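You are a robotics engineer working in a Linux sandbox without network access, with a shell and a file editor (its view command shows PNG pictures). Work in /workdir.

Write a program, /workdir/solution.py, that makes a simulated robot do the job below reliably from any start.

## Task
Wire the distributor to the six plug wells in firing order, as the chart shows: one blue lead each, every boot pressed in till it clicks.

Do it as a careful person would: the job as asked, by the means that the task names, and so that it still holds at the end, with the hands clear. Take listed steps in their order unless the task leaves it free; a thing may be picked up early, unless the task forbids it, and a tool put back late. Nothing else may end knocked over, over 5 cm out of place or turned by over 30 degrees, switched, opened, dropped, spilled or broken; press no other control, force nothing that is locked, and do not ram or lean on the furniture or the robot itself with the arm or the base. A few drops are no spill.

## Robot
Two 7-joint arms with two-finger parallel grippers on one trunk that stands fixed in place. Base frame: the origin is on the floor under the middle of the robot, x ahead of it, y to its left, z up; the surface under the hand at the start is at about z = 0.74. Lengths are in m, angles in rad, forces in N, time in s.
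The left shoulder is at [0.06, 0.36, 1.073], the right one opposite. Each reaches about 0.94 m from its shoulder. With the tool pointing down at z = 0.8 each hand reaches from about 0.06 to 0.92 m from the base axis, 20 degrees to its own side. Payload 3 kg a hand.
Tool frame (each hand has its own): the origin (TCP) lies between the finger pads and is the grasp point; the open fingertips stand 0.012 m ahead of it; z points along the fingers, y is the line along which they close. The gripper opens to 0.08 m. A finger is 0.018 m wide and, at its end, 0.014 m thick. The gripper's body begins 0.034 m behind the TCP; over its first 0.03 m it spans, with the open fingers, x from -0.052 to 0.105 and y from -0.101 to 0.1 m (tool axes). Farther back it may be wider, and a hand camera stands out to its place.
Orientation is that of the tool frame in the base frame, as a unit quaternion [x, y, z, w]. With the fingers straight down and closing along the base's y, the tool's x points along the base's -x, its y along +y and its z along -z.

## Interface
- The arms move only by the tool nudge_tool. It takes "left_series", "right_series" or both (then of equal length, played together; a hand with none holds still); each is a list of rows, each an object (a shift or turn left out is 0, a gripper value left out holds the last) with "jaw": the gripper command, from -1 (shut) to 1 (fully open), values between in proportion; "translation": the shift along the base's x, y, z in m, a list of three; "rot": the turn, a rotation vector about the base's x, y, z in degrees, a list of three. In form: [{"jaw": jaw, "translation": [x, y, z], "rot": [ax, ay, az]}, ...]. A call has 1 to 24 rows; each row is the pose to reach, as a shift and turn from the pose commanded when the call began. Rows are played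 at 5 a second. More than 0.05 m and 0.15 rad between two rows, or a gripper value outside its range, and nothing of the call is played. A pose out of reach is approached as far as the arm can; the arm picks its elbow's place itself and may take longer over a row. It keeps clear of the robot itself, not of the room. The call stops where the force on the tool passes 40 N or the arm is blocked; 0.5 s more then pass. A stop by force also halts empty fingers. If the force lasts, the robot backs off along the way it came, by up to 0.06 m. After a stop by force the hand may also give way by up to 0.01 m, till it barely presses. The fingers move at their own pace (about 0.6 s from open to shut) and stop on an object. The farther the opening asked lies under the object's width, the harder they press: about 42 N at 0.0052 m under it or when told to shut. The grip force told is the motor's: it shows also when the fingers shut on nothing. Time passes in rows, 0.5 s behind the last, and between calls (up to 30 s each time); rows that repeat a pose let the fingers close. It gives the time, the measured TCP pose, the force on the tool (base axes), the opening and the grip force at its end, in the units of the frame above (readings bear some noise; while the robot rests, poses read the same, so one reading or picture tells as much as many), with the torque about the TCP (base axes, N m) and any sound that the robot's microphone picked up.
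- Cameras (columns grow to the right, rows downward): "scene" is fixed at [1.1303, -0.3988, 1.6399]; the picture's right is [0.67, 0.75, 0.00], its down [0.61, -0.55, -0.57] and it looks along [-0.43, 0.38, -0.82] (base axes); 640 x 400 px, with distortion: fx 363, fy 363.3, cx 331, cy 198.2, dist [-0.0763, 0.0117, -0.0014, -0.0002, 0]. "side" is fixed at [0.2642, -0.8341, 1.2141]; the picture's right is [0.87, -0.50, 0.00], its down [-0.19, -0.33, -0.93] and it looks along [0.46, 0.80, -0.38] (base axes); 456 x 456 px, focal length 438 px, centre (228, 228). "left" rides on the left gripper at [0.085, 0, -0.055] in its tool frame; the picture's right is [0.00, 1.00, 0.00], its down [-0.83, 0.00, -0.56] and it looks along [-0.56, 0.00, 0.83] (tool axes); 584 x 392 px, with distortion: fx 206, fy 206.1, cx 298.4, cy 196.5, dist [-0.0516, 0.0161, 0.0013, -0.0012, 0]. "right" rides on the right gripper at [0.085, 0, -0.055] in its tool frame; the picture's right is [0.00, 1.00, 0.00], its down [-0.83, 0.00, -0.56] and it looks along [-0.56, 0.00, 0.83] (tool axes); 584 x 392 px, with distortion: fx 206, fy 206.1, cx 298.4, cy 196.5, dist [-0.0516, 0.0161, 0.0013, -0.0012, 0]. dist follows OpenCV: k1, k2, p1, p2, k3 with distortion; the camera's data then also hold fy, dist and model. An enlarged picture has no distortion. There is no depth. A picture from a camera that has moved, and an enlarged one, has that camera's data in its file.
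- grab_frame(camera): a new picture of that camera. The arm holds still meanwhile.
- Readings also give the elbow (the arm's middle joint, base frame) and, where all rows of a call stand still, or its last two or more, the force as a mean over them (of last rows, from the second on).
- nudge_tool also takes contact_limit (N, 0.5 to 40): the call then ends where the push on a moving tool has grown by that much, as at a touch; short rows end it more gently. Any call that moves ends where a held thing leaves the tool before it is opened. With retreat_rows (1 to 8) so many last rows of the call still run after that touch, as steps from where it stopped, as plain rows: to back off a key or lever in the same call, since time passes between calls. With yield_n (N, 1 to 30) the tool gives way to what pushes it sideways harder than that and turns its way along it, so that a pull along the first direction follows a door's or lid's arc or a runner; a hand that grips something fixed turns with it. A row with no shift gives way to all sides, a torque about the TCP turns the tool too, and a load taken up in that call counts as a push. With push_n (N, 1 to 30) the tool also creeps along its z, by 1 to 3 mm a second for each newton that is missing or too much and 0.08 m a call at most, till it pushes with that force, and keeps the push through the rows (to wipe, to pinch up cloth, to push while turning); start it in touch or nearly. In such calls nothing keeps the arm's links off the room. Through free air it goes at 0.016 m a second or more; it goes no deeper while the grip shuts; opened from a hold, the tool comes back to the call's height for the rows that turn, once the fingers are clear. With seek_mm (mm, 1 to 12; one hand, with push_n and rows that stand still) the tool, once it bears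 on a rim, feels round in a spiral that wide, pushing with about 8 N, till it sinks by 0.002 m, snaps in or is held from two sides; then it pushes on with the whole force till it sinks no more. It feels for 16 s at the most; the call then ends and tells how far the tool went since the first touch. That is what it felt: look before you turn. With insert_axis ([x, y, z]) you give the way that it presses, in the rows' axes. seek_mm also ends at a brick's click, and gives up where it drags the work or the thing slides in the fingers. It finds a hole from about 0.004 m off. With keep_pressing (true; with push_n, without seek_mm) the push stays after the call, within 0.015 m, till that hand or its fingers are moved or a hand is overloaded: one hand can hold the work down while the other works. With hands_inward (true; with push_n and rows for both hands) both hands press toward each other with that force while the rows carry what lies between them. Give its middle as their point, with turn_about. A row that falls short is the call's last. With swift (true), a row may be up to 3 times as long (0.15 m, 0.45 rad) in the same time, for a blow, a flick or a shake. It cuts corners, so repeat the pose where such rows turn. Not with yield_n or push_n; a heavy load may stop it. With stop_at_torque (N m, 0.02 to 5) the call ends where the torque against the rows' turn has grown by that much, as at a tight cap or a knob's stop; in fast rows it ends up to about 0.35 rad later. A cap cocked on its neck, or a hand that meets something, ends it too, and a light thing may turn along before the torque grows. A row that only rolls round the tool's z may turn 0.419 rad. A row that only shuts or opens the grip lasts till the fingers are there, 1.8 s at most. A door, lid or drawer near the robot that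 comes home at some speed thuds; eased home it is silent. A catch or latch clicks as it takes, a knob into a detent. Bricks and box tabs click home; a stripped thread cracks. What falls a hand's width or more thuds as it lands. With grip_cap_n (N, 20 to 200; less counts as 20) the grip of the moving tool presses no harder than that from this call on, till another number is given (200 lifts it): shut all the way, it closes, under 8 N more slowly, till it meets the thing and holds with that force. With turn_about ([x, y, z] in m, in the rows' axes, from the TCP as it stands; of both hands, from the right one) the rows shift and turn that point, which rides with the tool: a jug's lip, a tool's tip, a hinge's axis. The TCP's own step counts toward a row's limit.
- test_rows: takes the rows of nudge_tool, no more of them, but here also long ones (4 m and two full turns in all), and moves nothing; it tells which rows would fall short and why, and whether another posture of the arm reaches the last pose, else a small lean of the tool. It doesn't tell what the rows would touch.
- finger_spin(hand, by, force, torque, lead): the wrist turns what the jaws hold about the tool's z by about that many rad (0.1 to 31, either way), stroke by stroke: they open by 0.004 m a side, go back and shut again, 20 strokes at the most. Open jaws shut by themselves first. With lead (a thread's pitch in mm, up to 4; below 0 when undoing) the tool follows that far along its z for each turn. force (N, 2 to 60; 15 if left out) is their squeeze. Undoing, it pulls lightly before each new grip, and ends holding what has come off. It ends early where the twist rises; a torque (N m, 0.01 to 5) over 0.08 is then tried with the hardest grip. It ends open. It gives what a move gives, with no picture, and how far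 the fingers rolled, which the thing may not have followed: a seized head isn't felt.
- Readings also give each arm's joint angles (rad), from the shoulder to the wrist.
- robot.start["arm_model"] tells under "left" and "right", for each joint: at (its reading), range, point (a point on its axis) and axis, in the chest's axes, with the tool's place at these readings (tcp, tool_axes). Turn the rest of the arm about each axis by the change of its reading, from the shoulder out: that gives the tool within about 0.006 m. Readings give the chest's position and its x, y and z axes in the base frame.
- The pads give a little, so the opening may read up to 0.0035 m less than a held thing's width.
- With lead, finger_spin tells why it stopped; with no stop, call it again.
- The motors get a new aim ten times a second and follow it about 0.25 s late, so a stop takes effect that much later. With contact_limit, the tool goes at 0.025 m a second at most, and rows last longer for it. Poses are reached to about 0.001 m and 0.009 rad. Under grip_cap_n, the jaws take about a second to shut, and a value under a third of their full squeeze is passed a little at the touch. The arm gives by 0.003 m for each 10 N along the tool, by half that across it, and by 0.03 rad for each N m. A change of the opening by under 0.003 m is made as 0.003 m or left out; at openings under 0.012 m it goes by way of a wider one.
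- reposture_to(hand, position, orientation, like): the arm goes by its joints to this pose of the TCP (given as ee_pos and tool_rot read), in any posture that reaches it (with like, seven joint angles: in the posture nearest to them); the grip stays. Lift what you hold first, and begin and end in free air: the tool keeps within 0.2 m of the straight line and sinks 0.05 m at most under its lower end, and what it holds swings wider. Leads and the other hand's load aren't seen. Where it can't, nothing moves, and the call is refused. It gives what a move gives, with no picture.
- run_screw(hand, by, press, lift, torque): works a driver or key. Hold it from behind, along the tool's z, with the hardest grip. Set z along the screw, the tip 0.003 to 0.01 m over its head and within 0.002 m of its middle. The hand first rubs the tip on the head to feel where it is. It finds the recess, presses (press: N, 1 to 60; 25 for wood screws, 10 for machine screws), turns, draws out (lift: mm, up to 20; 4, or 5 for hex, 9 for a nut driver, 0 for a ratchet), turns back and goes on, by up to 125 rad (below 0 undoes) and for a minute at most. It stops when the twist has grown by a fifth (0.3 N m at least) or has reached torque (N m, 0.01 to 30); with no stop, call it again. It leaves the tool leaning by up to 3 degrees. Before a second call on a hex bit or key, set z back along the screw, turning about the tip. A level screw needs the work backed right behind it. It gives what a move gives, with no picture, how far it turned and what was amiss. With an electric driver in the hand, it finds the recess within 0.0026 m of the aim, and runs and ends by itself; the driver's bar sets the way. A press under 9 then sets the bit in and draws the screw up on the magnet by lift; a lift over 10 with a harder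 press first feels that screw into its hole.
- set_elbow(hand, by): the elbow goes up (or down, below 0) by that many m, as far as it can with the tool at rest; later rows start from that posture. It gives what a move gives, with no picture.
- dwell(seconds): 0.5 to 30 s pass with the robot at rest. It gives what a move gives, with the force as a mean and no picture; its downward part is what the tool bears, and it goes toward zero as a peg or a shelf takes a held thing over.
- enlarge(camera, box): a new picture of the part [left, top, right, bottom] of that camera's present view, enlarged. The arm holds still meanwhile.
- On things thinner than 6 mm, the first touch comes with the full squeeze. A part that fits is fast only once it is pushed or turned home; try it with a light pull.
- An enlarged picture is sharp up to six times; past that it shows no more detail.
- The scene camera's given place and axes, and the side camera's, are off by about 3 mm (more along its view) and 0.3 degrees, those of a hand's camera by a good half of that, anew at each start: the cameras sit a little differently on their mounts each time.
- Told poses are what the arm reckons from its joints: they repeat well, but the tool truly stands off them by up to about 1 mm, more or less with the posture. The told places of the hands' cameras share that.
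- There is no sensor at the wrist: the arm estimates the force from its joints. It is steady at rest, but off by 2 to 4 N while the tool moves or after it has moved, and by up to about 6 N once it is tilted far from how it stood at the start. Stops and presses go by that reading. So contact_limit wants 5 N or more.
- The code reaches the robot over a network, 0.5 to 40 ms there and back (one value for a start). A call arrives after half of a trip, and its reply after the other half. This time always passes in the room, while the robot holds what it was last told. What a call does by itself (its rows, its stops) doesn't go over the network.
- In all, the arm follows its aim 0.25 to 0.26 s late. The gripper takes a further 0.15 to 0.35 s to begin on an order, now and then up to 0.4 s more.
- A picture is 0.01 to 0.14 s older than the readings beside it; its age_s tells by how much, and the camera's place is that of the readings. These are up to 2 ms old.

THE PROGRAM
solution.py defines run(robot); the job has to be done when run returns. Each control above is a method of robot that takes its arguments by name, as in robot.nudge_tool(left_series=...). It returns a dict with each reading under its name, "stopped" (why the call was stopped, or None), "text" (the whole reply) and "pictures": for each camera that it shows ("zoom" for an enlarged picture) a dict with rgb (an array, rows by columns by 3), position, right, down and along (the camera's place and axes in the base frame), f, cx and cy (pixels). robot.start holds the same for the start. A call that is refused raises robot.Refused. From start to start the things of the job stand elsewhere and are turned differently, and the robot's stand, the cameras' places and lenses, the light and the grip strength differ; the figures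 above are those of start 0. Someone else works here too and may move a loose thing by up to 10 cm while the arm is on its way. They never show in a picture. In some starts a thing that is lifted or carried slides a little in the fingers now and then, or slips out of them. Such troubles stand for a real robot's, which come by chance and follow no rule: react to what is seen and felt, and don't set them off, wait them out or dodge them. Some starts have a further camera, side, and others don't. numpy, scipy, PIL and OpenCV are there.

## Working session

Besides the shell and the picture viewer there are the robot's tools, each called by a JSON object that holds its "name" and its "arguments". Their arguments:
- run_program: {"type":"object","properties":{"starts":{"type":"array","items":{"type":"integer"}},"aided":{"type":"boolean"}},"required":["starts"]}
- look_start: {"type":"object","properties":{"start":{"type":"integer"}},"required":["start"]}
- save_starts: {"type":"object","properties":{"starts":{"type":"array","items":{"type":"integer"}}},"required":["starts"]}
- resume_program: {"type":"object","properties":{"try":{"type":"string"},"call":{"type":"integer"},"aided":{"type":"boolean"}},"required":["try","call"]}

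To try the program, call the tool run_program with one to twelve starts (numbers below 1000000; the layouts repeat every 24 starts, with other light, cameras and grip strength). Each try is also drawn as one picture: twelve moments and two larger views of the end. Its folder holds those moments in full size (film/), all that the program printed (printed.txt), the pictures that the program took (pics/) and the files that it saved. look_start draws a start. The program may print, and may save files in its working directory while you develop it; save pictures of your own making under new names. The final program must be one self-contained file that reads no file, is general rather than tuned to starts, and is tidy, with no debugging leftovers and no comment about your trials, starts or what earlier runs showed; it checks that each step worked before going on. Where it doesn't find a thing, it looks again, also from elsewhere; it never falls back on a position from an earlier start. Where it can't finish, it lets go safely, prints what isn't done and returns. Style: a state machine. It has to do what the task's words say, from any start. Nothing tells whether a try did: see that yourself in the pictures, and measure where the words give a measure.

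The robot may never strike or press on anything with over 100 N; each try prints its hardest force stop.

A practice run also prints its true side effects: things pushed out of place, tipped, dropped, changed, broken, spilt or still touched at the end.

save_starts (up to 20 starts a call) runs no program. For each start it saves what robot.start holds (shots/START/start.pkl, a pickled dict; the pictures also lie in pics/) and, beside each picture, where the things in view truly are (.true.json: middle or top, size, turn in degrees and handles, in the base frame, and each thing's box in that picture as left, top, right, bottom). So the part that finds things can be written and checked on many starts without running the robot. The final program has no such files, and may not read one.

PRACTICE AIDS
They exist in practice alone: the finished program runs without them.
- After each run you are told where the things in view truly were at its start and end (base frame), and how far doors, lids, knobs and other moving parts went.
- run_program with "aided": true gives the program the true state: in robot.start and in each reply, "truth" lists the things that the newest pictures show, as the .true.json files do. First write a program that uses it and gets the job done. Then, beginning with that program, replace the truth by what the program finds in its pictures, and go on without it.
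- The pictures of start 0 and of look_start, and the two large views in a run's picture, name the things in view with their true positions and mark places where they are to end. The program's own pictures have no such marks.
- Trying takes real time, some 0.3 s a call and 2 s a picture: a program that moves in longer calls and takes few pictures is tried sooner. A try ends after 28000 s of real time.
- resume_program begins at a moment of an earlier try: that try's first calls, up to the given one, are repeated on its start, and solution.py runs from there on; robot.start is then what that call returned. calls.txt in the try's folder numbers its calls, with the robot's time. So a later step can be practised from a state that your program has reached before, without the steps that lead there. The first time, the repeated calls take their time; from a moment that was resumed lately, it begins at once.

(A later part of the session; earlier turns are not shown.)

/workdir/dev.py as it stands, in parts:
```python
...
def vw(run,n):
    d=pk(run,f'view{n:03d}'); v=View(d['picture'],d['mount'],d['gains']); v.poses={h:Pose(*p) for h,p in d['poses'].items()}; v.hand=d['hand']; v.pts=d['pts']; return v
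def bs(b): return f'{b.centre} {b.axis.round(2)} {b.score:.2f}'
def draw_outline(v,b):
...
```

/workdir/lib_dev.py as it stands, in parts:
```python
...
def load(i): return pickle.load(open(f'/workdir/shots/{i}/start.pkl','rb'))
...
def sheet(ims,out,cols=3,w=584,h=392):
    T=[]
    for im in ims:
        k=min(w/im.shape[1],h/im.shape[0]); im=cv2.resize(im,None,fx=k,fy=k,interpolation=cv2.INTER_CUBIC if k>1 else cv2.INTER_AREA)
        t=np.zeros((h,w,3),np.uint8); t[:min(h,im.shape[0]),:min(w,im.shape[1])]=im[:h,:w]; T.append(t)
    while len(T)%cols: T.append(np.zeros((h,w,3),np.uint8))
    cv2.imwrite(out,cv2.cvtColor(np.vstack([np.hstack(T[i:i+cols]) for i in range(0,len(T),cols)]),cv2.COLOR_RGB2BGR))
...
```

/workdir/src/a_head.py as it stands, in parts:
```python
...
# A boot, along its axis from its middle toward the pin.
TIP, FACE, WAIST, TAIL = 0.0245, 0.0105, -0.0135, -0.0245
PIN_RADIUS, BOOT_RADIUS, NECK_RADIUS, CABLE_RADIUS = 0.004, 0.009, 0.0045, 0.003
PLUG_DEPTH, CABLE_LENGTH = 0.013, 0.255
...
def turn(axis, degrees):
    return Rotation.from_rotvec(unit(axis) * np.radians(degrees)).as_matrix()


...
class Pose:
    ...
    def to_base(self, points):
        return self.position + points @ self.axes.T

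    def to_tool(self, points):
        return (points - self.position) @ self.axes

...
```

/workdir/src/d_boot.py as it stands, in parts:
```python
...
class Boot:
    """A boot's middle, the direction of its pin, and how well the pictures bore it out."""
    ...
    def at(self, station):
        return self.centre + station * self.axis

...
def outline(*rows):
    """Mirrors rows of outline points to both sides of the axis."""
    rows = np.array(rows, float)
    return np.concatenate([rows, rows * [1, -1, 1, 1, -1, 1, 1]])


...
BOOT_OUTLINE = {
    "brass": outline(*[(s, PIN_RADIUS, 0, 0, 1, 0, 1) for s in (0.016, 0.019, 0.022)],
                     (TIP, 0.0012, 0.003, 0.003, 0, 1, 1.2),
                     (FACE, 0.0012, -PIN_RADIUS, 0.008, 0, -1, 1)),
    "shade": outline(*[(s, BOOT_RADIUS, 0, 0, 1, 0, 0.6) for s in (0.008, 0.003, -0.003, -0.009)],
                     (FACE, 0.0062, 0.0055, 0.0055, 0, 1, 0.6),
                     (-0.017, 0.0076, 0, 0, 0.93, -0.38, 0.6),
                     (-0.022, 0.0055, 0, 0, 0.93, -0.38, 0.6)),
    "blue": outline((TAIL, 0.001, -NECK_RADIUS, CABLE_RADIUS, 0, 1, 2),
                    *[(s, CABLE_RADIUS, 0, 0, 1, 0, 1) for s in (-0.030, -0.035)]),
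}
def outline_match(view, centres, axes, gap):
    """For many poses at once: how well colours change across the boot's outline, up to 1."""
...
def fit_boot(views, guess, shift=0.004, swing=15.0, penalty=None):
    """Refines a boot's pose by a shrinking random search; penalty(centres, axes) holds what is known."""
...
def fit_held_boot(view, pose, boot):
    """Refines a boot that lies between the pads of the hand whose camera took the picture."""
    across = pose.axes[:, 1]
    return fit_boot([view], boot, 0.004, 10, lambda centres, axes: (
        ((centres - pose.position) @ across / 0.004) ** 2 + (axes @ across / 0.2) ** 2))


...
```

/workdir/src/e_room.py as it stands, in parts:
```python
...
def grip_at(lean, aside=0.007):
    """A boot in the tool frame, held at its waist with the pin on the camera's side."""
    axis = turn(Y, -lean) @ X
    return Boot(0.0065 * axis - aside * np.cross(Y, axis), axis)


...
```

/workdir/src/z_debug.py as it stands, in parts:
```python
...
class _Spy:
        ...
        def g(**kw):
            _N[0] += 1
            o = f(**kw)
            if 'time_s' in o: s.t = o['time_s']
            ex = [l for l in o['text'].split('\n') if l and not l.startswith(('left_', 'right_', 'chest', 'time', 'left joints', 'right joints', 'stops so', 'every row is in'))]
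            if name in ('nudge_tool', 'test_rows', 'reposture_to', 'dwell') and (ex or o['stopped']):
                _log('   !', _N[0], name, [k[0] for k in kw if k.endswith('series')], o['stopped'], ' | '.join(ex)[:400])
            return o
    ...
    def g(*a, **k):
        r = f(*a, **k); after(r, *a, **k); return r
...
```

```bash
cd /workdir && cat exp.py; cat runs/014_start0/log.txt | head -60; python - <<'E'
from dev import *
ims=[]
for n in (82,83,84,85):
    v=vw('014_start0',n); ims.append(v.picture['rgb']); print(v.picture['rgb'].shape, v.picture['f'])
sheet(ims,'v/a.png',2,760,560)
E
```

```text
def _exp(job):
    rig=job.rig; hand,helper=job.hand_for('tower'),job.hand_for('well'); out=SIDE[helper]*Y
    for a,b,dz,tilt in ((0.10,0.14,0,0),(0.08,0.16,0.0,0),(0.12,0.13,0,0)):
        c=job.tester.foot+np.array([-0.1,0,0.33])
        goals={hand:[pose_for(Boot(c,-Z),-X,job.grips[hand])],helper:[pose_for(Boot(c+a*X+b*out+dz*Z,-Z+tilt*out),out,job.grips[helper])]}
        print(rig.reaches(goals))
        try: rig.move(goals,step=0.03)
        except Setback as e: print(e); continue
        for h in HANDS:
            rig.look(h,around(job.held(h).centre,0.03)); rig.look(OTHER[h],around(job.held(h).centre,0.03))
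        print([rig.readings[h+'_joint angles'] for h in HANDS])
Job.plug_tower=_exp
   look 82 left 
   look 83 right 
   look 84 right 
   look 85 left 
   look 88 left 
   look 89 right 
   look 90 right 
   look 91 left 
   look 94 left 
   look 95 right 
   look 96 right 
   look 97 left 
(391, 584, 3) 443.5
(391, 584, 3) 1011.0
(391, 584, 3) 433.4
(391, 584, 3) 1337.3
```

View /workdir/v/a.png

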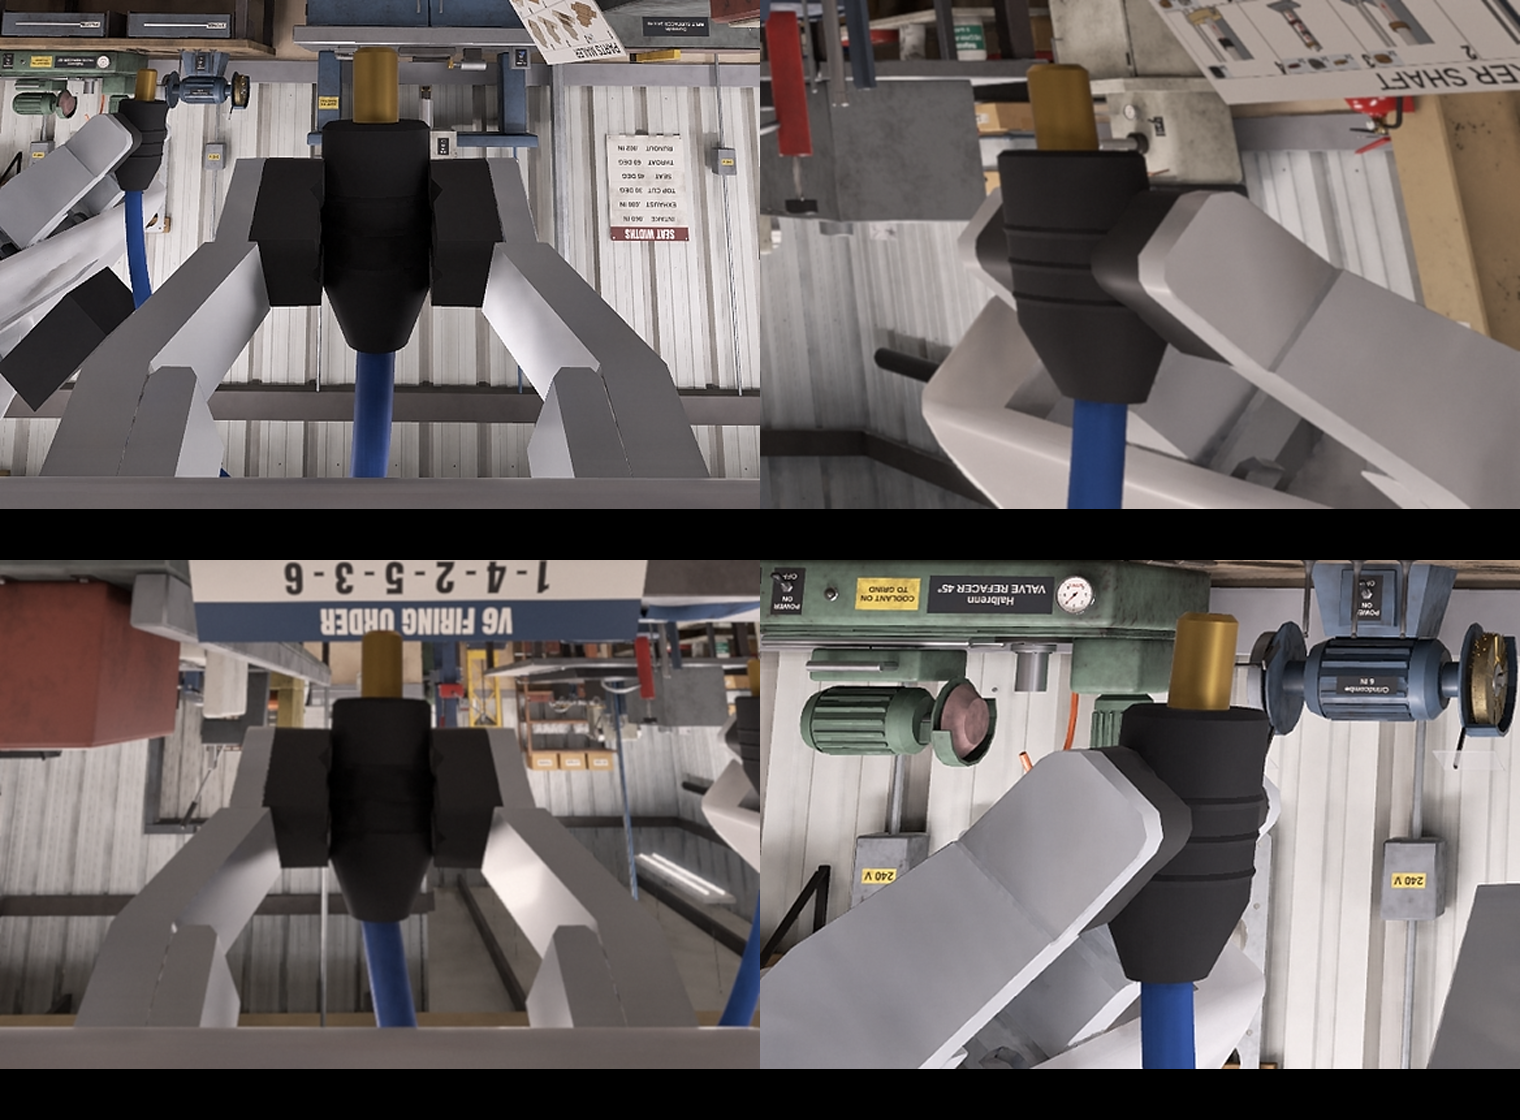

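```bash
cd /workdir && cat > t5.py <<'E'
from dev import *
st=pickle.load(open('runs/013_start0/state078.pkl','rb'))
ims=[]
for base in (82,88,94):
    for h,(o,s) in (('left',(0,1)),('right',(2,3))):
        own,side=vw('014_start0',base+o),vw('014_start0',base+s)
        pose=own.poses[h]; g=Boot(*st['grips'][h]); guess=g.to_base(pose)
        for name,views in (('both',[own,side]),('side',[side]),('own',[own])):
            across=pose.axes[:,1]
            pen=lambda c,a:((c-pose.position)@across/0.004)**2+(a@across/0.2)**2
            b=fit_boot(views,guess,0.004,10,pen); t=b.to_tool(pose)
            print(base,h,name,bs(t),'lean %.1f'%np.degrees(np.arctan2(t.axis[2],t.axis[0])),'tip',t.at(TIP), [round(float(outline_match(v,b.centre[None],b.axis[None],0.001)[0]),2) for v in (own,side)])
            if name=='both' and base==82: ims+= [draw_outline(own,b),draw_outline(side,b)]
sheet(ims,'v/a.png',2,760,510)
E
python t5.py
```

```text
82 left both [-0.0014  0.0007  0.0116] [ 0.77 -0.    0.64] 0.88 lean 39.6 tip [0.0175 0.0006 0.0272] [0.66, 0.73]
82 left side [-0.002  -0.0001  0.012 ] [0.78 0.01 0.63] 0.88 lean 39.0 tip [0.0171 0.0001 0.0274] [0.43, 0.77]
82 left own [-0.0003  0.0008  0.0111] [ 0.64 -0.01  0.77] 0.93 lean 50.6 tip [0.0153 0.0005 0.03  ] [0.87, 0.15]
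82 right both [-0.0025 -0.0008  0.0105] [ 0.65 -0.    0.76] 0.87 lean 49.1 tip [ 0.0135 -0.0009  0.029 ] [0.63, 0.78]
82 right side [-0.0028  0.0002  0.0109] [0.66 0.   0.75] 0.93 lean 49.0 tip [0.0132 0.0002 0.0294] [0.23, 0.79]
82 right own [-0.0019 -0.0009  0.0094] [ 0.54 -0.    0.84] 0.86 lean 57.5 tip [ 0.0113 -0.001   0.0301] [0.8, 0.12]
88 left both [-0.0013  0.0007  0.0113] [0.78 0.01 0.63] 0.87 lean 39.2 tip [0.0177 0.0008 0.0268] [0.65, 0.75]
88 left side [-0.0019 -0.      0.0118] [0.78 0.02 0.62] 0.90 lean 38.3 tip [0.0174 0.0004 0.0269] [0.38, 0.78]
88 left own [0.0002 0.0007 0.0109] [0.64 0.01 0.77] 0.90 lean 50.5 tip [0.0158 0.0008 0.0298] [0.85, 0.15]
88 right both [-0.0024 -0.0007  0.0109] [ 0.66 -0.    0.75] 0.85 lean 48.9 tip [ 0.0137 -0.0008  0.0294] [0.64, 0.8]
88 right side [-0.0025  0.      0.0111] [0.66 0.   0.75] 0.92 lean 48.9 tip [0.0136 0.0001 0.0296] [0.4, 0.82]
88 right own [-0.0018 -0.0008  0.0095] [ 0.54 -0.    0.84] 0.87 lean 57.5 tip [ 0.0114 -0.0009  0.0301] [0.81, 0.1]
94 left both [-0.0015  0.0007  0.0115] [0.77 0.01 0.63] 0.86 lean 39.4 tip [0.0174 0.0009 0.027 ] [0.65, 0.76]
94 left side [-0.0019 -0.0001  0.012 ] [0.78 0.02 0.63] 0.88 lean 38.9 tip [0.0171 0.0003 0.0273] [0.37, 0.79]
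94 left own [-0.      0.0009  0.0112] [ 0.63 -0.01  0.78] 0.93 lean 51.2 tip [0.0153 0.0007 0.0303] [0.86, 0.2]
94 right both [-0.0026 -0.0007  0.0109] [ 0.66 -0.01  0.75] 0.85 lean 48.5 tip [ 0.0136 -0.0009  0.0293] [0.63, 0.78]
94 right side [-0.0029  0.0001  0.0112] [ 0.66 -0.    0.75] 0.89 lean 48.6 tip [0.0133 0.0001 0.0296] [0.36, 0.79]
94 right own [-0.0021 -0.0007  0.0098] [ 0.54 -0.01  0.84] 0.87 lean 57.2 tip [ 0.0111 -0.0009  0.0304] [0.81, 0.17]
```

View /workdir/v/a.png

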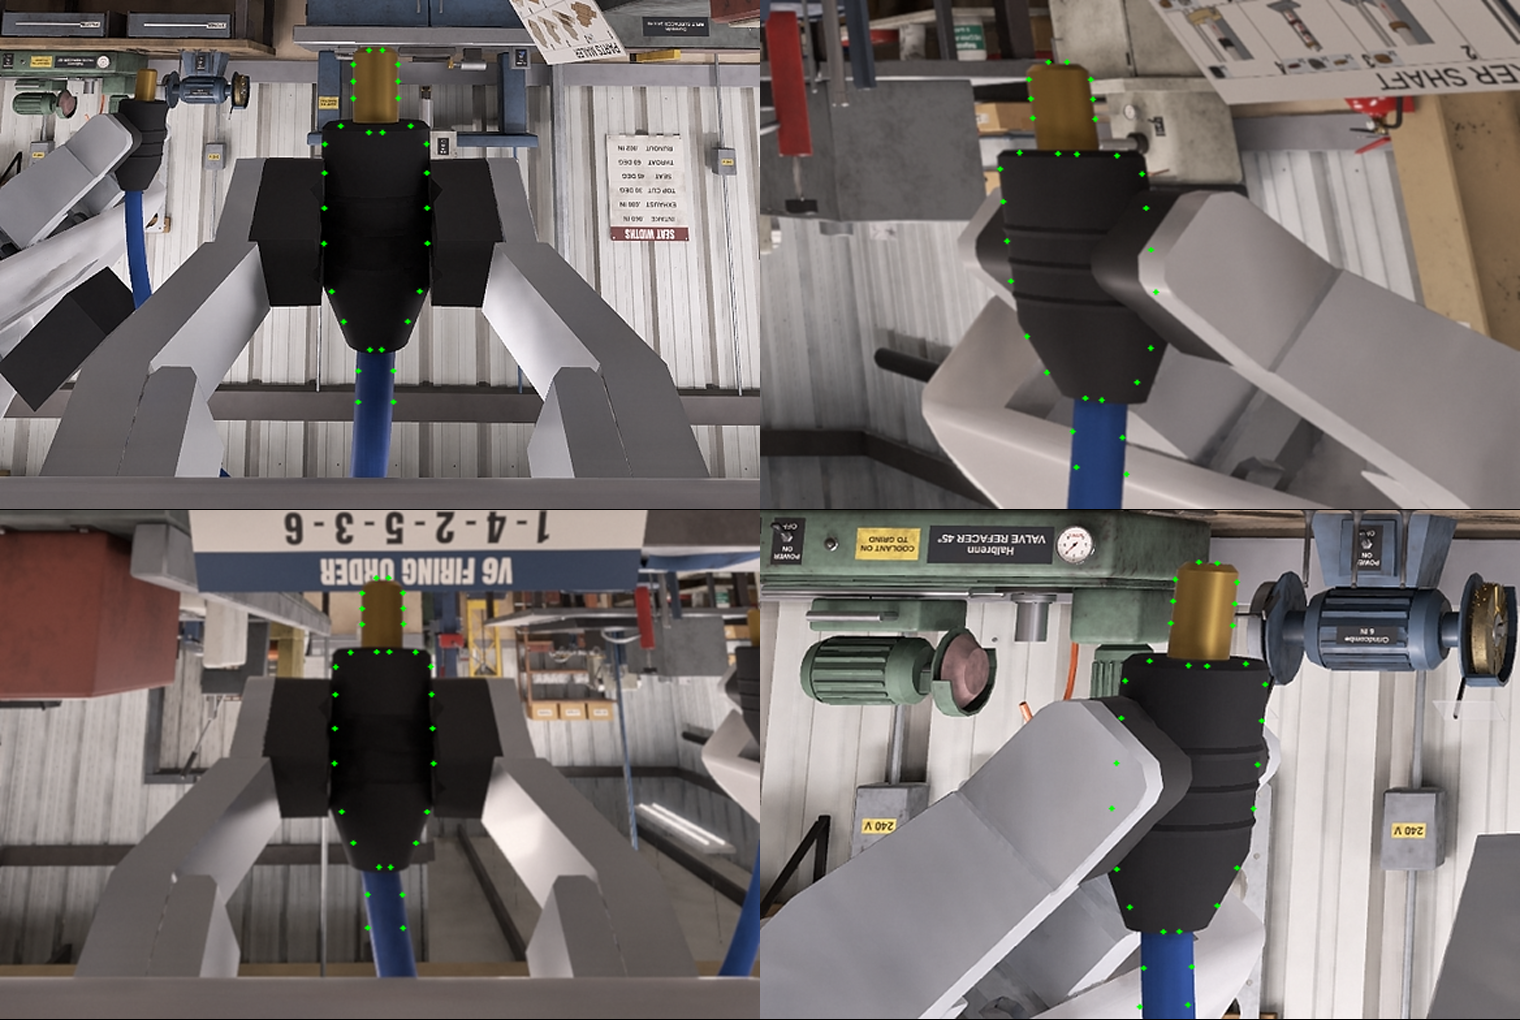

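```bash
cd /workdir && cat > t6.py <<'E'
import dev
from dev import *
from scipy.optimize import minimize
st=pickle.load(open('runs/013_start0/state078.pkl','rb'))
def model(FACE=0.0115,TAIL=-0.0245,NECK=0.0052,PR=0.004,BR=0.009,c1=0.0079,c2=0.006,CR=0.003,fb=0.008,tb=0.003,sb=0.0055):
    return {
    "brass": outline(*[(s, PR, 0, 0, 1, 0, 1) for s in (0.016, 0.019, 0.022)],
                     (TIP, 0.0012, tb, tb, 0, 1, 1.2),
                     (FACE, 0.0012, -PR, fb, 0, -1, 1)),
    "shade": outline(*[(s, BR, 0, 0, 1, 0, 0.6) for s in (0.008, 0.003, -0.003, -0.009)],
                     (FACE, 0.0062, sb, sb, 0, 1, 0.6),
                     (-0.017, c1, 0, 0, 0.93, -0.38, 0.6),
                     (-0.022, c2, 0, 0, 0.93, -0.38, 0.6)),
    "blue": outline((TAIL, 0.001, -NECK, CR, 0, 1, 2),
                    *[(s, CR, 0, 0, 1, 0, 1) for s in (-0.027, -0.031)])}
P=dict(FACE=0.0115,TAIL=-0.0245,NECK=0.0052,PR=0.004,BR=0.009,c1=0.0079,c2=0.006,CR=0.003)
def setm(P): dev.BOOT_OUTLINE.clear(); dev.BOOT_OUTLINE.update(model(**P))
cases=[]
for base in (82,88,94):
    for h,(o,s) in (('left',(0,1)),('right',(2,3))):
        own,side=vw('014_start0',base+o),vw('014_start0',base+s)
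        cases.append([base,h,own,side,own.poses[h],Boot(*st['grips'][h]).to_base(own.poses[h])])
for it in range(3):
    setm(P)
    for c in cases:
        pose=c[4]; across=pose.axes[:,1]
        c[5]=fit_boot(c[2:4],c[5],0.002,6,lambda cc,a:((cc-pose.position)@across/0.004)**2+(a@across/0.2)**2)
    def total(P):
        setm(P); return np.mean([outline_match(v,c[5].centre[None],c[5].axis[None],0.0005)[0] for c in cases for v in c[2:4]])
    for k in P:
        ds=np.arange(-10,11)*1e-4; sc=np.array([total({**P,k:P[k]+d}) for d in ds]); w=np.exp((sc-sc.max())/0.002); P[k]=round(P[k]+float((w*ds).sum()/w.sum()),5)
    print(P,total(P))
ims=[]
for base,h,own,side,pose,guess in cases:
    for name,views in (('both',[own,side]),('side',[side]),('own',[own])):
        across=pose.axes[:,1]
        b=fit_boot(views,guess,0.004,10,lambda c,a:((c-pose.position)@across/0.004)**2+(a@across/0.2)**2); t=b.to_tool(pose)
        print(base,h,name,bs(t),'lean %.1f'%np.degrees(np.arctan2(t.axis[2],t.axis[0])),'tip',t.at(TIP), [round(float(outline_match(v,b.centre[None],b.axis[None],0.001)[0]),2) for v in (own,side)])
        if name=='both' and base==82: ims+= [draw_outline(own,b),draw_outline(side,b)]
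sheet(ims,'v/a.png',2,760,510)
E
python t6.py
```

```text
{'FACE': 0.0116, 'TAIL': -0.02457, 'NECK': 0.00509, 'PR': 0.00388, 'BR': 0.00941, 'c1': 0.00808, 'c2': 0.00602, 'CR': 0.0029} 0.6641650926735135
{'FACE': 0.01161, 'TAIL': -0.02462, 'NECK': 0.00502, 'PR': 0.00387, 'BR': 0.00943, 'c1': 0.00807, 'c2': 0.00596, 'CR': 0.00291} 0.6561186228460446
{'FACE': 0.01161, 'TAIL': -0.02467, 'NECK': 0.00496, 'PR': 0.00387, 'BR': 0.00943, 'c1': 0.00807, 'c2': 0.00596, 'CR': 0.0029} 0.6558941074398904
82 left both [-0.0013  0.0006  0.0113] [ 0.76 -0.01  0.65] 0.91 lean 40.8 tip [0.0172 0.0004 0.0273] [0.86, 0.78]
82 left side [-0.0018  0.      0.0115] [ 0.76 -0.01  0.65] 0.88 lean 40.6 tip [ 0.0168 -0.0003  0.0275] [0.63, 0.81]
82 left own [-0.0008  0.0006  0.0112] [0.73 0.   0.68] 0.95 lean 43.1 tip [0.0171 0.0006 0.0279] [0.89, 0.57]
82 right both [-0.0028 -0.0009  0.0102] [ 0.65 -0.    0.76] 0.91 lean 49.7 tip [ 0.0131 -0.0009  0.0288] [0.81, 0.92]
82 right side [-0.0029 -0.      0.0106] [ 0.65 -0.    0.76] 0.95 lean 49.8 tip [ 0.013  -0.0001  0.0293] [0.31, 0.93]
82 right own [-0.0029 -0.001   0.01  ] [ 0.64 -0.    0.77] 0.87 lean 50.2 tip [ 0.0128 -0.001   0.0288] [0.83, 0.86]
88 left both [-0.0012  0.0006  0.0112] [ 0.76 -0.    0.65] 0.93 lean 40.6 tip [0.0174 0.0006 0.0271] [0.81, 0.84]
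88 left side [-0.0016  0.0001  0.0112] [ 0.76 -0.01  0.65] 0.93 lean 40.6 tip [ 0.017  -0.      0.0271] [0.58, 0.88]
88 left own [-0.0002  0.0006  0.0109] [0.74 0.   0.68] 0.91 lean 42.5 tip [0.0178 0.0007 0.0275] [0.88, 0.52]
88 right both [-0.0026 -0.0007  0.0104] [ 0.65 -0.    0.76] 0.91 lean 49.6 tip [ 0.0133 -0.0007  0.0291] [0.8, 0.89]
88 right side [-0.0025 -0.      0.0108] [ 0.65 -0.    0.76] 0.94 lean 49.4 tip [ 0.0134 -0.0001  0.0294] [0.39, 0.92]
88 right own [-0.0028 -0.0007  0.0101] [ 0.66 -0.    0.75] 0.88 lean 48.5 tip [ 0.0134 -0.0008  0.0284] [0.84, 0.7]
94 left both [-0.0014  0.0006  0.0114] [0.76 0.   0.65] 0.92 lean 40.5 tip [0.0172 0.0006 0.0273] [0.81, 0.82]
94 left side [-0.0018  0.0001  0.0115] [ 0.76 -0.01  0.65] 0.92 lean 40.3 tip [ 0.0168 -0.0002  0.0273] [0.5, 0.87]
94 left own [-0.0004  0.0006  0.011 ] [0.74 0.01 0.67] 0.90 lean 41.9 tip [0.0179 0.0008 0.0274] [0.87, 0.52]
94 right both [-0.0027 -0.0007  0.0104] [ 0.66 -0.01  0.75] 0.91 lean 48.9 tip [ 0.0134 -0.0009  0.0289] [0.81, 0.91]
94 right side [-0.0028 -0.      0.0109] [ 0.66 -0.    0.75] 0.94 lean 49.0 tip [ 0.0133 -0.0001  0.0293] [0.43, 0.91]
94 right own [-0.0032 -0.0007  0.0104] [ 0.66 -0.01  0.75] 0.88 lean 48.8 tip [ 0.0129 -0.0009  0.0288] [0.83, 0.76]
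```

```bash
cd /workdir && python - <<'E'
import re
p='src/a_head.py'; s=open(p).read()
s=s.replace("TIP, FACE, WAIST, TAIL = 0.0245, 0.0105, -0.0135, -0.0245","TIP, FACE, TAIL = 0.0245, 0.0116, -0.0246")
s=s.replace("PIN_RADIUS, BOOT_RADIUS, NECK_RADIUS, CABLE_RADIUS = 0.004, 0.009, 0.0045, 0.003","PIN_RADIUS, BOOT_RADIUS, NECK_RADIUS, CABLE_RADIUS = 0.0039, 0.009, 0.005, 0.0029")
open(p,'w').write(s)
p='src/d_boot.py'; s=open(p).read()
s=s.replace("(s, BOOT_RADIUS, 0, 0, 1, 0, 0.6)","(s, 0.0094, 0, 0, 1, 0, 0.6)").replace("(-0.017, 0.0076,","(-0.017, 0.0081,").replace("(-0.022, 0.0055,","(-0.022, 0.006,").replace("(-0.030, -0.035)","(-0.028, -0.032)")
open(p,'w').write(s)
E
grep -n WAIST src/*.py
cat > t7.py <<'E'
from dev import *
import re
for run in ('011_start0','011_start14','012_start14','013_start0','013_start14'):
    L=open(f'runs/{run}/log.txt').read().split('\n'); print(run)
    for i,l in enumerate(L):
        if l.startswith('==') or 'pressed' in l: print('    ',l[:90])
        if l.startswith('   held'):
            m=re.match(r'   look (\d+) (\w+)',L[i-1])
            if not m: continue
            n,h=int(m[1]),m[2]
            v=vw(run,n); pose=v.poses[h]
            b=fit_held_boot(v,pose,grip_at(45).to_base(pose)); t=b.to_tool(pose)
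            print(n,h,bs(t),'lean %.1f'%np.degrees(np.arctan2(t.axis[2],t.axis[0])),'tip',t.at(TIP),'old',l.split('lean')[1][:6])
E
python t7.py | grep -v -e 'find_' -e recover -e present | head -120
```

```text
011_start0
     == next_lead lead None call 15 t 23
     == pick lead 2 call 20 t 26
     == catch lead 2 call 27 t 41
     == plug_tower lead 2 call 37 t 53
        pressed 42 True tip-socket [-0.0029  0.0013 -0.0104] F [0.2, 1.4, -1.4] q [1.157, 1.094
     == plug_well lead 2 call 45 t 71
        pressed 50 True tip-socket [-0.0011  0.0013 -0.0127] F [2.3, -3.8, 2.7] q [-0.335, 0.87
     == next_lead lead 2 call 53 t 91
     == pick lead 5 call 58 t 94
     == catch lead 5 call 65 t 109
011_start14
     == next_lead lead None call 15 t 24
     == pick lead 2 call 20 t 28
     == catch lead 2 call 27 t 42Traceback (most recent call last):
  File "/workdir/t7.py", line 4, in <module>
    L=open(f'runs/{run}/log.txt').read().split('\n'); print(run)
      ~~~~^^^^^^^^^^^^^^^^^^^^^^^
FileNotFoundError: [Errno 2] No such file or directory: 'runs/012_start14/log.txt'
```

```bash
cd /workdir && sed -i "s/('011_start0','011_start14','012_start14','013_start0','013_start14')/('013_start0','013_start14')/" t7.py && python t7.py | grep -v -e 'find_' -e recover -e present | head -120
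```

```text
013_start0
     == pick lead 2 call 22 t 28
     == catch lead 2 call 29 t 44
     == plug_tower lead 2 call 38 t 59
39 right [ 0.0022 -0.0001  0.0098] [0.76 0.   0.64] 0.74 lean 40.1 tip [ 0.0209 -0.      0.0256] old  40.6 
40 left [-0.0004 -0.      0.0096] [0.68 0.01 0.73] 0.96 lean 47.2 tip [0.0162 0.0003 0.0275] old  54.8 
43 left [-0.0006 -0.0008  0.0099] [0.71 0.02 0.71] 0.94 lean 45.1 tip [ 0.0166 -0.0003  0.0272] old  54.9 
        pressed 45 True tip-socket [ 0.0019  0.0009 -0.0135] F [-1.4, 4.3, 1.1] q [0.757, 0.878
     == plug_well lead 2 call 48 t 76
49 right [0.0025 0.0004 0.0093] [ 0.79 -0.02  0.61] 0.77 lean 37.7 tip [ 0.0219 -0.0002  0.0242] old  40.2 
52 right [ 0.002  -0.0003  0.009 ] [ 0.79 -0.    0.61] 0.81 lean 37.5 tip [ 0.0214 -0.0004  0.0239] old  47.6 
        pressed 54 True tip-socket [-0.0005  0.0023 -0.0129] F [1.6, -3.1, 3.0] q [-0.272, 0.84
     == pick lead 5 call 62 t 94
     == catch lead 5 call 69 t 111
     == plug_tower lead 5 call 78 t 125
79 left [-0.0006  0.0007  0.0107] [ 0.73 -0.01  0.68] 0.79 lean 42.9 tip [0.0173 0.0005 0.0273] old  52.4 
80 right [-0.0017 -0.0003  0.0094] [0.64 0.   0.77] 0.87 lean 50.4 tip [ 0.0139 -0.0002  0.0283] old  58.5 
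83 right [-0.0022 -0.0008  0.0097] [ 0.64 -0.    0.77] 0.97 lean 50.4 tip [ 0.0134 -0.0009  0.0286] old  58.3 
        pressed 85 False tip-socket [ 0.0016  0.0001 -0.0076] F [0.2, -0.3, 1.9] q [0.365, 0.78
     == plug_tower lead 5 call 86 t 137
87 left [0.0005 0.0009 0.01  ] [ 0.77 -0.01  0.64] 0.78 lean 40.0 tip [0.0193 0.0007 0.0257] old  50.3 
88 right [-0.0017 -0.0007  0.0098] [ 0.71 -0.01  0.71] 0.82 lean 45.0 tip [ 0.0157 -0.0009  0.0272] old  49.7 
91 right [-0.0021 -0.0006  0.0097] [ 0.66 -0.01  0.76] 0.86 lean 49.0 tip [ 0.014  -0.0009  0.0282] old  56.4 
        pressed 93 False tip-socket [ 0.0006 -0.0001 -0.0073] F [0.3, -1.3, 1.2] q [0.562, 0.78
     == plug_tower lead 5 call 94 t 148
95 left [0.0005 0.0006 0.0098] [ 0.76 -0.01  0.64] 0.75 lean 40.1 tip [0.0193 0.0004 0.0256] old  45.8 
96 right [-0.0024 -0.0006  0.0101] [ 0.65 -0.01  0.76] 0.95 lean 49.3 tip [ 0.0136 -0.0008  0.0287] old  58.0 
99 right [-0.003  -0.001   0.0105] [ 0.68 -0.01  0.74] 0.86 lean 47.5 tip [ 0.0136 -0.0012  0.0285] old  61.1 
        pressed 101 False tip-socket [ 0.003   0.0006 -0.0069] F [-0.8, -3.0, 0.6] q [0.354, 0.
     == plug_tower lead 5 call 102 t 162
103 left [0.0004 0.0007 0.0098] [ 0.77 -0.01  0.64] 0.80 lean 40.0 tip [0.0192 0.0005 0.0255] old  44.1 
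104 right [-0.0022 -0.0006  0.0098] [ 0.64 -0.01  0.76] 0.88 lean 49.9 tip [ 0.0136 -0.0007  0.0285] old  58.7 
107 right [-0.0016 -0.0005  0.0095] [ 0.68 -0.02  0.73] 0.81 lean 47.0 tip [ 0.0151 -0.0011  0.0275] old  55.7 
        pressed 109 False tip-socket [ 0.0007 -0.     -0.0091] F [1.8, -2.1, 1.7] q [0.372, 0.7
     == plug_tower lead 5 call 110 t 174
111 left [0.0008 0.0006 0.0098] [ 0.77 -0.01  0.63] 0.81 lean 39.2 tip [0.0198 0.0004 0.0253] old  43.3 
112 right [-0.0017 -0.0008  0.0098] [ 0.66 -0.01  0.75] 0.81 lean 48.6 tip [ 0.0145 -0.001   0.0282] old  56.5 
115 right [-0.0027 -0.0003  0.0101] [ 0.63 -0.01  0.78] 0.90 lean 51.3 tip [ 0.0126 -0.0006  0.0292] old  59.1 
        pressed 117 False tip-socket [ 0.0014  0.0004 -0.0074] F [3.1, -2.3, 1.3] q [0.571, 0.7
     == plug_tower lead 5 call 118 t 188
119 left [0.0004 0.0009 0.0098] [0.78 0.   0.62] 0.82 lean 38.3 tip [0.0197 0.001  0.025 ] old  42.4 
120 right [-0.0025 -0.0006  0.0103] [ 0.64 -0.01  0.77] 0.95 lean 50.4 tip [ 0.0131 -0.0009  0.0292] old  58.8 
123 right [-0.003  -0.0005  0.0105] [ 0.62 -0.02  0.78] 0.89 lean 51.5 tip [ 0.0122 -0.001   0.0297] old  59.6 
        pressed 125 False tip-socket [ 0.0022  0.0001 -0.0068] F [-1.1, -1.8, 0.8] q [0.559, 0.
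     == plug_tower lead 5 call 126 t 201
127 left [0.0008 0.0009 0.0098] [0.78 0.   0.63] 0.82 lean 38.9 tip [0.0198 0.0009 0.0252] old  42.8 
128 right [-0.0028 -0.0007  0.0104] [ 0.63 -0.01  0.78] 0.96 lean 50.9 tip [ 0.0127 -0.001   0.0294] old  59.9 
131 right [-0.0029 -0.0007  0.0104] [ 0.64 -0.02  0.77] 0.90 lean 50.4 tip [ 0.0127 -0.0012  0.0293] old  59.9 
        pressed 133 False tip-socket [ 0.0021  0.0005 -0.0069] F [1.6, -1.4, 0.1] q [0.358, 0.7
     == plug_tower lead 5 call 134 t 212
135 left [0.0007 0.0007 0.0097] [0.78 0.01 0.63] 0.80 lean 38.8 tip [0.0198 0.0008 0.025 ] old  42.0 
136 right [-0.0021 -0.0009  0.0098] [ 0.64 -0.01  0.77] 0.87 lean 49.9 tip [ 0.0137 -0.0011  0.0285] old  58.3 
139 right [-0.0003 -0.0007  0.0088] [ 0.72 -0.02  0.69] 0.81 lean 43.6 tip [ 0.0174 -0.0013  0.0257] old  51.2 
        pressed 141 True tip-socket [-0.0034 -0.0018 -0.0134] F [-0.3, -0.8, 1.9] q [0.44, 0.79
     == plug_well lead 5 call 144 t 232
145 left [0.0009 0.0007 0.0092] [0.78 0.   0.63] 0.84 lean 38.9 tip [0.0199 0.0008 0.0246] old  41.7 
148 left [0.     0.0005 0.0107] [0.76 0.01 0.65] 0.89 lean 40.9 tip [0.0186 0.0008 0.0268] old  50.5 
        pressed 150 False tip-socket [-0.0009  0.0005 -0.0011] F [0.1, 2.9, 1.6] q [0.019, 0.74
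     == plug_well lead 5 call 151 t 245
152 left [0.0002 0.0005 0.0106] [0.74 0.01 0.67] 0.90 lean 42.4 tip [0.0183 0.0007 0.0271] old  50.0 
155 left [0.0006 0.0005 0.01  ] [0.77 0.   0.63] 0.91 lean 39.3 tip [0.0195 0.0006 0.0255] old  50.1 
        pressed 157 False tip-socket [-0.0005 -0.0021 -0.0094] F [-0.9, 2.7, -1.1] q [-0.012, 0
     == plug_well lead 5 call 158 t 255
     == unplug lead 5 call 166 t 269
     == catch lead 5 call 174 t 288
     == plug_tower lead 5 call 183 t 302
184 left [-0.0009 -0.0002  0.0098] [0.7  0.   0.72] 0.93 lean 45.8 tip [ 0.0162 -0.      0.0274] old  55.6 
185 right [ 0.0018 -0.0002  0.0104] [ 0.71 -0.01  0.7 ] 0.82 lean 44.8 tip [ 0.0192 -0.0003  0.0277] old  55.1 
188 right [-0.0004 -0.0007  0.012 ] [ 0.69 -0.02  0.73] 0.95 lean 46.5 tip [ 0.0165 -0.0013  0.0297] old  54.7 
        pressed 190 False tip-socket [ 0.0021 -0.0001 -0.0077] F [-0.1, -2.4, 2.3] q [0.557, 0.
     == plug_tower lead 5 call 191 t 317
192 left [-0.0004  0.0006  0.0096] [ 0.71 -0.01  0.7 ] 0.85 lean 44.4 tip [0.0171 0.0005 0.0268] old  54.9 
193 right [-0.0011 -0.0006  0.0121] [ 0.68 -0.02  0.74] 0.93 lean 47.4 tip [ 0.0155 -0.0011  0.0301] old  55.4 
197 right [ 0.0011 -0.0009  0.0106] [ 0.72 -0.03  0.69] 0.80 lean 43.6 tip [ 0.0189 -0.0015  0.0275] old  46.9 
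        pressed 199 True tip-socket [-0.0038 -0.0021 -0.0132] F [2.4, -2.1, 2.8] q [0.485, 0.81
     == plug_well lead 5 call 202 t 337
203 left [-0.001   0.0007  0.0096] [0.67 0.01 0.74] 0.88 lean 47.7 tip [0.0155 0.0008 0.0278] old  54.6 
206 left [-0.0001  0.0007  0.0092] [0.72 0.01 0.69] 0.92 lean 43.7 tip [0.0176 0.0008 0.0261] old  54.3 
        pressed 208 False tip-socket [ 0.0004 -0.0004 -0.0116] F [1.4, 1.8, -4.9] q [0.103, 0.7
     == plug_well lead 5 call 209 t 348
210 left [-0.0001  0.0005  0.0094] [0.71 0.01 0.7 ] 0.93 lean 44.4 tip [0.0174 0.0007 0.0266] old  53.7 
213 left [-0.0004  0.0006  0.0097] [0.72 0.01 0.7 ] 0.92 lean 44.3 tip [0.0172 0.0008 0.0268] old  55.2 
        pressed 215 True tip-socket [ 0.0003 -0.0004 -0.0132] F [0.0, 4.1, -0.4] q [0.068, 0.78
     == pick lead 3 call 223 t 367
     == catch lead 3 call 230 t 383
     == plug_tower lead 3 call 239 t 398
240 right [ 0.0028 -0.0001  0.0093] [0.79 0.   0.62] 0.75 lean 38.0 tip [ 0.0221 -0.0001  0.0244] old  40.7 
241 left [-0.0001  0.0002  0.0092] [ 0.66 -0.    0.75] 0.95 lean 48.9 tip [0.016  0.0002 0.0276] old  56.9 
246 left [-0.0004 -0.0006  0.0091] [0.64 0.   0.77] 0.92 lean 50.1 tip [ 0.0154 -0.0005  0.0279] old  57.7 
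        pressed 248 True tip-socket [ 0.0018 -0.     -0.0129] F [-1.7, 2.8, -1.4] q [0.813, 0.8
     == plug_well lead 3 call 251 t 415
252 right [ 0.0026 -0.0002  0.009 ] [ 0.81 -0.03  0.59] 0.81 lean 35.8 tip [ 0.0225 -0.0009  0.0233] old  40.7 
255 right [ 0.0021 -0.0001  0.0087] [ 0.78 -0.    0.63] 0.85 lean 39.0 tip [ 0.0211 -0.0001  0.0241] old  46.0 
        pressed 257 True tip-socket [-0.0006  0.0023 -0.0131] F [0.2, -3.9, 2.3] q [-0.129, 0.9
     == pick lead 4 call 265 t 436
     == catch lead 4 call 272 t 452
     == plug_tower lead 4 call 281 t 467
282 left [0.001  0.0008 0.0104] [ 0.77 -0.    0.64] 0.79 lean 39.7 tip [0.0199 0.0007 0.026 ] old  48.8 
283 right [ 0.0005 -0.0005  0.0082] [0.71 0.01 0.7 ] 0.84 lean 44.8 tip [ 0.0179 -0.0004  0.0255] old  56.4 
290 right [-0.0014 -0.0006  0.0092] [ 0.66 -0.    0.75] 0.89 lean 48.6 tip [ 0.0148 -0.0007  0.0276] old  57.4 
        pressed 292 False tip-socket [ 0.0021 -0.0003 -0.0085] F [0.0, -3.9, 2.0] q [0.983, 0.8
     == plug_tower lead 4 call 293 t 478
294 left [0.001  0.0008 0.0099] [ 0.8  -0.01  0.6 ] 0.77 lean 37.0 tip [0.0205 0.0006 0.0247] old  40.8 
295 right [ 0.0003 -0.0004  0.008 ] [0.72 0.01 0.69] 0.87 lean 43.5 tip [ 0.018  -0.0002  0.0249] old  51.8 
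305 right [-0.0008 -0.0008  0.0087] [ 0.66 -0.    0.75] 0.84 lean 48.5 tip [ 0.0154 -0.0008  0.0271] old  57.9 
        pressed 307 False tip-socket [ 0.0024 -0.0029  0.0006] F [-0.8, -6.2, 3.9] q [0.445, 0.
     == plug_tower lead 4 call 308 t 488
309 left [0.0071 0.0003 0.0057] [ 0.87 -0.01  0.5 ] 0.75 lean 29.7 tip [ 0.0284 -0.      0.0178] old  40.2 
310 right [-0.0008 -0.001   0.0089] [0.64 0.   0.77] 0.90 lean 50.2 tip [ 0.0149 -0.001   0.0277] old  56.7 
317 right [-0.0011 -0.0005  0.0088] [ 0.66 -0.01  0.75] 0.86 lean 48.5 tip [ 0.0152 -0.0007  0.0271] old  56.1 
        pressed 319 True tip-socket [ 0.0012 -0.0002 -0.0123] F [-0.7, -0.6, -0.4] q [1.025, 0.
     == give_up lead 4 call 350 t 528
013_start14
     == pick lead 2 call 22 t 30
     == catch lead 2 call 29 t 45
     == plug_tower lead 2 call 38 t 60
39 right [ 0.0032 -0.0002  0.0087] [0.76 0.02 0.65] 0.71 lean 40.3 tip [0.0218 0.0003 0.0246] old  48.9 
40 left [-0.0021 -0.      0.0124] [ 0.57 -0.03  0.82] 0.93 lean 55.0 tip [ 0.0119 -0.0008  0.0325] old  62.3 
43 left [-0.0022 -0.0006  0.0125] [ 0.59 -0.03  0.81] 0.94 lean 53.9 tip [ 0.0122 -0.0013  0.0323] old  62.2 
        pressed 45 True tip-socket [ 0.0005 -0.0002 -0.0132] F [-1.5, -0.7, -0.3] q [-1.546, -0
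```

```bash
cd /workdir && cat > t8.py <<'E'
from dev import *
g=Boot([-0.0027,-0.0008,0.0103],turn(Y,-49.6)@X)
def rot(g,deg,about=np.array([0,0,0.003])):
    R=turn(Y,deg); return Boot(about+R@(g.centre-about),R@g.axis)
ims=[]
for n in (80,83,88,91,96,99,104,107,112,115,120,123,128,131,136,139):
    v=vw('013_start0',n); pose=v.poses['right']
    b=fit_held_boot(v,pose,g.to_base(pose)); t=b.to_tool(pose)
    sc=lambda k:float(outline_match(v,k.to_base(pose).centre[None],k.to_base(pose).axis[None],0.0012)[0])
    print(n,'lean %.1f'%np.degrees(np.arctan2(t.axis[2],t.axis[0])),'free %.2f stay %.2f'%(sc(t),sc(g)),'rot',[round(sc(rot(g,d)),2) for d in (-10,-5,5,10)],'ax',[round(sc(Boot(g.at(d),g.axis)),2) for d in (-0.002,-0.001,0.001,0.002)],'h',[round(sc(Boot(g.centre+d*np.cross(Y,g.axis),g.axis)),2) for d in (-0.004,-0.002,0.002,0.004)])
    if n in (88,107,139,131): ims.append(draw_outline(v,b))
sheet(ims,'v/a.png',2,760,510)
E
python t8.py
```

```text
80 lean 50.7 free 0.85 stay 0.76 rot [0.63, 0.72, 0.67, 0.54] ax [0.48, 0.62, 0.58, 0.41] h [0.56, 0.68, 0.79, 0.74]
83 lean 50.5 free 0.94 stay 0.91 rot [0.71, 0.88, 0.77, 0.58] ax [0.53, 0.76, 0.66, 0.5] h [0.76, 0.85, 0.93, 0.8]
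88 lean 45.1 free 0.76 stay 0.74 rot [0.56, 0.64, 0.71, 0.61] ax [0.42, 0.51, 0.64, 0.48] h [0.61, 0.7, 0.71, 0.66]
91 lean 48.8 free 0.84 stay 0.80 rot [0.67, 0.75, 0.69, 0.55] ax [0.5, 0.65, 0.55, 0.39] h [0.62, 0.71, 0.81, 0.72]
96 lean 49.1 free 0.90 stay 0.88 rot [0.72, 0.83, 0.8, 0.64] ax [0.54, 0.7, 0.69, 0.51] h [0.72, 0.81, 0.88, 0.8]
99 lean 51.5 free 0.84 stay 0.78 rot [0.59, 0.71, 0.69, 0.49] ax [0.41, 0.59, 0.56, 0.41] h [0.68, 0.77, 0.73, 0.63]
104 lean 50.0 free 0.84 stay 0.82 rot [0.62, 0.78, 0.72, 0.55] ax [0.44, 0.64, 0.61, 0.46] h [0.66, 0.76, 0.82, 0.73]
107 lean 46.7 free 0.76 stay 0.70 rot [0.49, 0.62, 0.61, 0.49] ax [0.33, 0.49, 0.53, 0.33] h [0.54, 0.64, 0.69, 0.59]
112 lean 48.5 free 0.78 stay 0.76 rot [0.52, 0.63, 0.72, 0.56] ax [0.41, 0.5, 0.64, 0.42] h [0.61, 0.7, 0.73, 0.65]
115 lean 51.6 free 0.83 stay 0.77 rot [0.65, 0.77, 0.63, 0.5] ax [0.49, 0.64, 0.55, 0.38] h [0.61, 0.71, 0.77, 0.71]
120 lean 50.4 free 0.92 stay 0.89 rot [0.65, 0.79, 0.83, 0.65] ax [0.55, 0.65, 0.74, 0.53] h [0.76, 0.86, 0.85, 0.77]
123 lean 51.5 free 0.86 stay 0.78 rot [0.62, 0.75, 0.72, 0.53] ax [0.46, 0.61, 0.64, 0.46] h [0.7, 0.76, 0.77, 0.66]
128 lean 50.8 free 0.93 stay 0.90 rot [0.65, 0.8, 0.83, 0.64] ax [0.52, 0.65, 0.75, 0.54] h [0.78, 0.88, 0.83, 0.71]
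131 lean 50.5 free 0.87 stay 0.80 rot [0.61, 0.72, 0.7, 0.52] ax [0.45, 0.58, 0.62, 0.45] h [0.68, 0.73, 0.76, 0.64]
136 lean 50.0 free 0.84 stay 0.81 rot [0.59, 0.74, 0.72, 0.55] ax [0.42, 0.6, 0.63, 0.46] h [0.66, 0.75, 0.81, 0.71]
139 lean 43.9 free 0.79 stay 0.66 rot [0.58, 0.62, 0.57, 0.51] ax [0.4, 0.49, 0.56, 0.36] h [0.5, 0.6, 0.66, 0.6]
```

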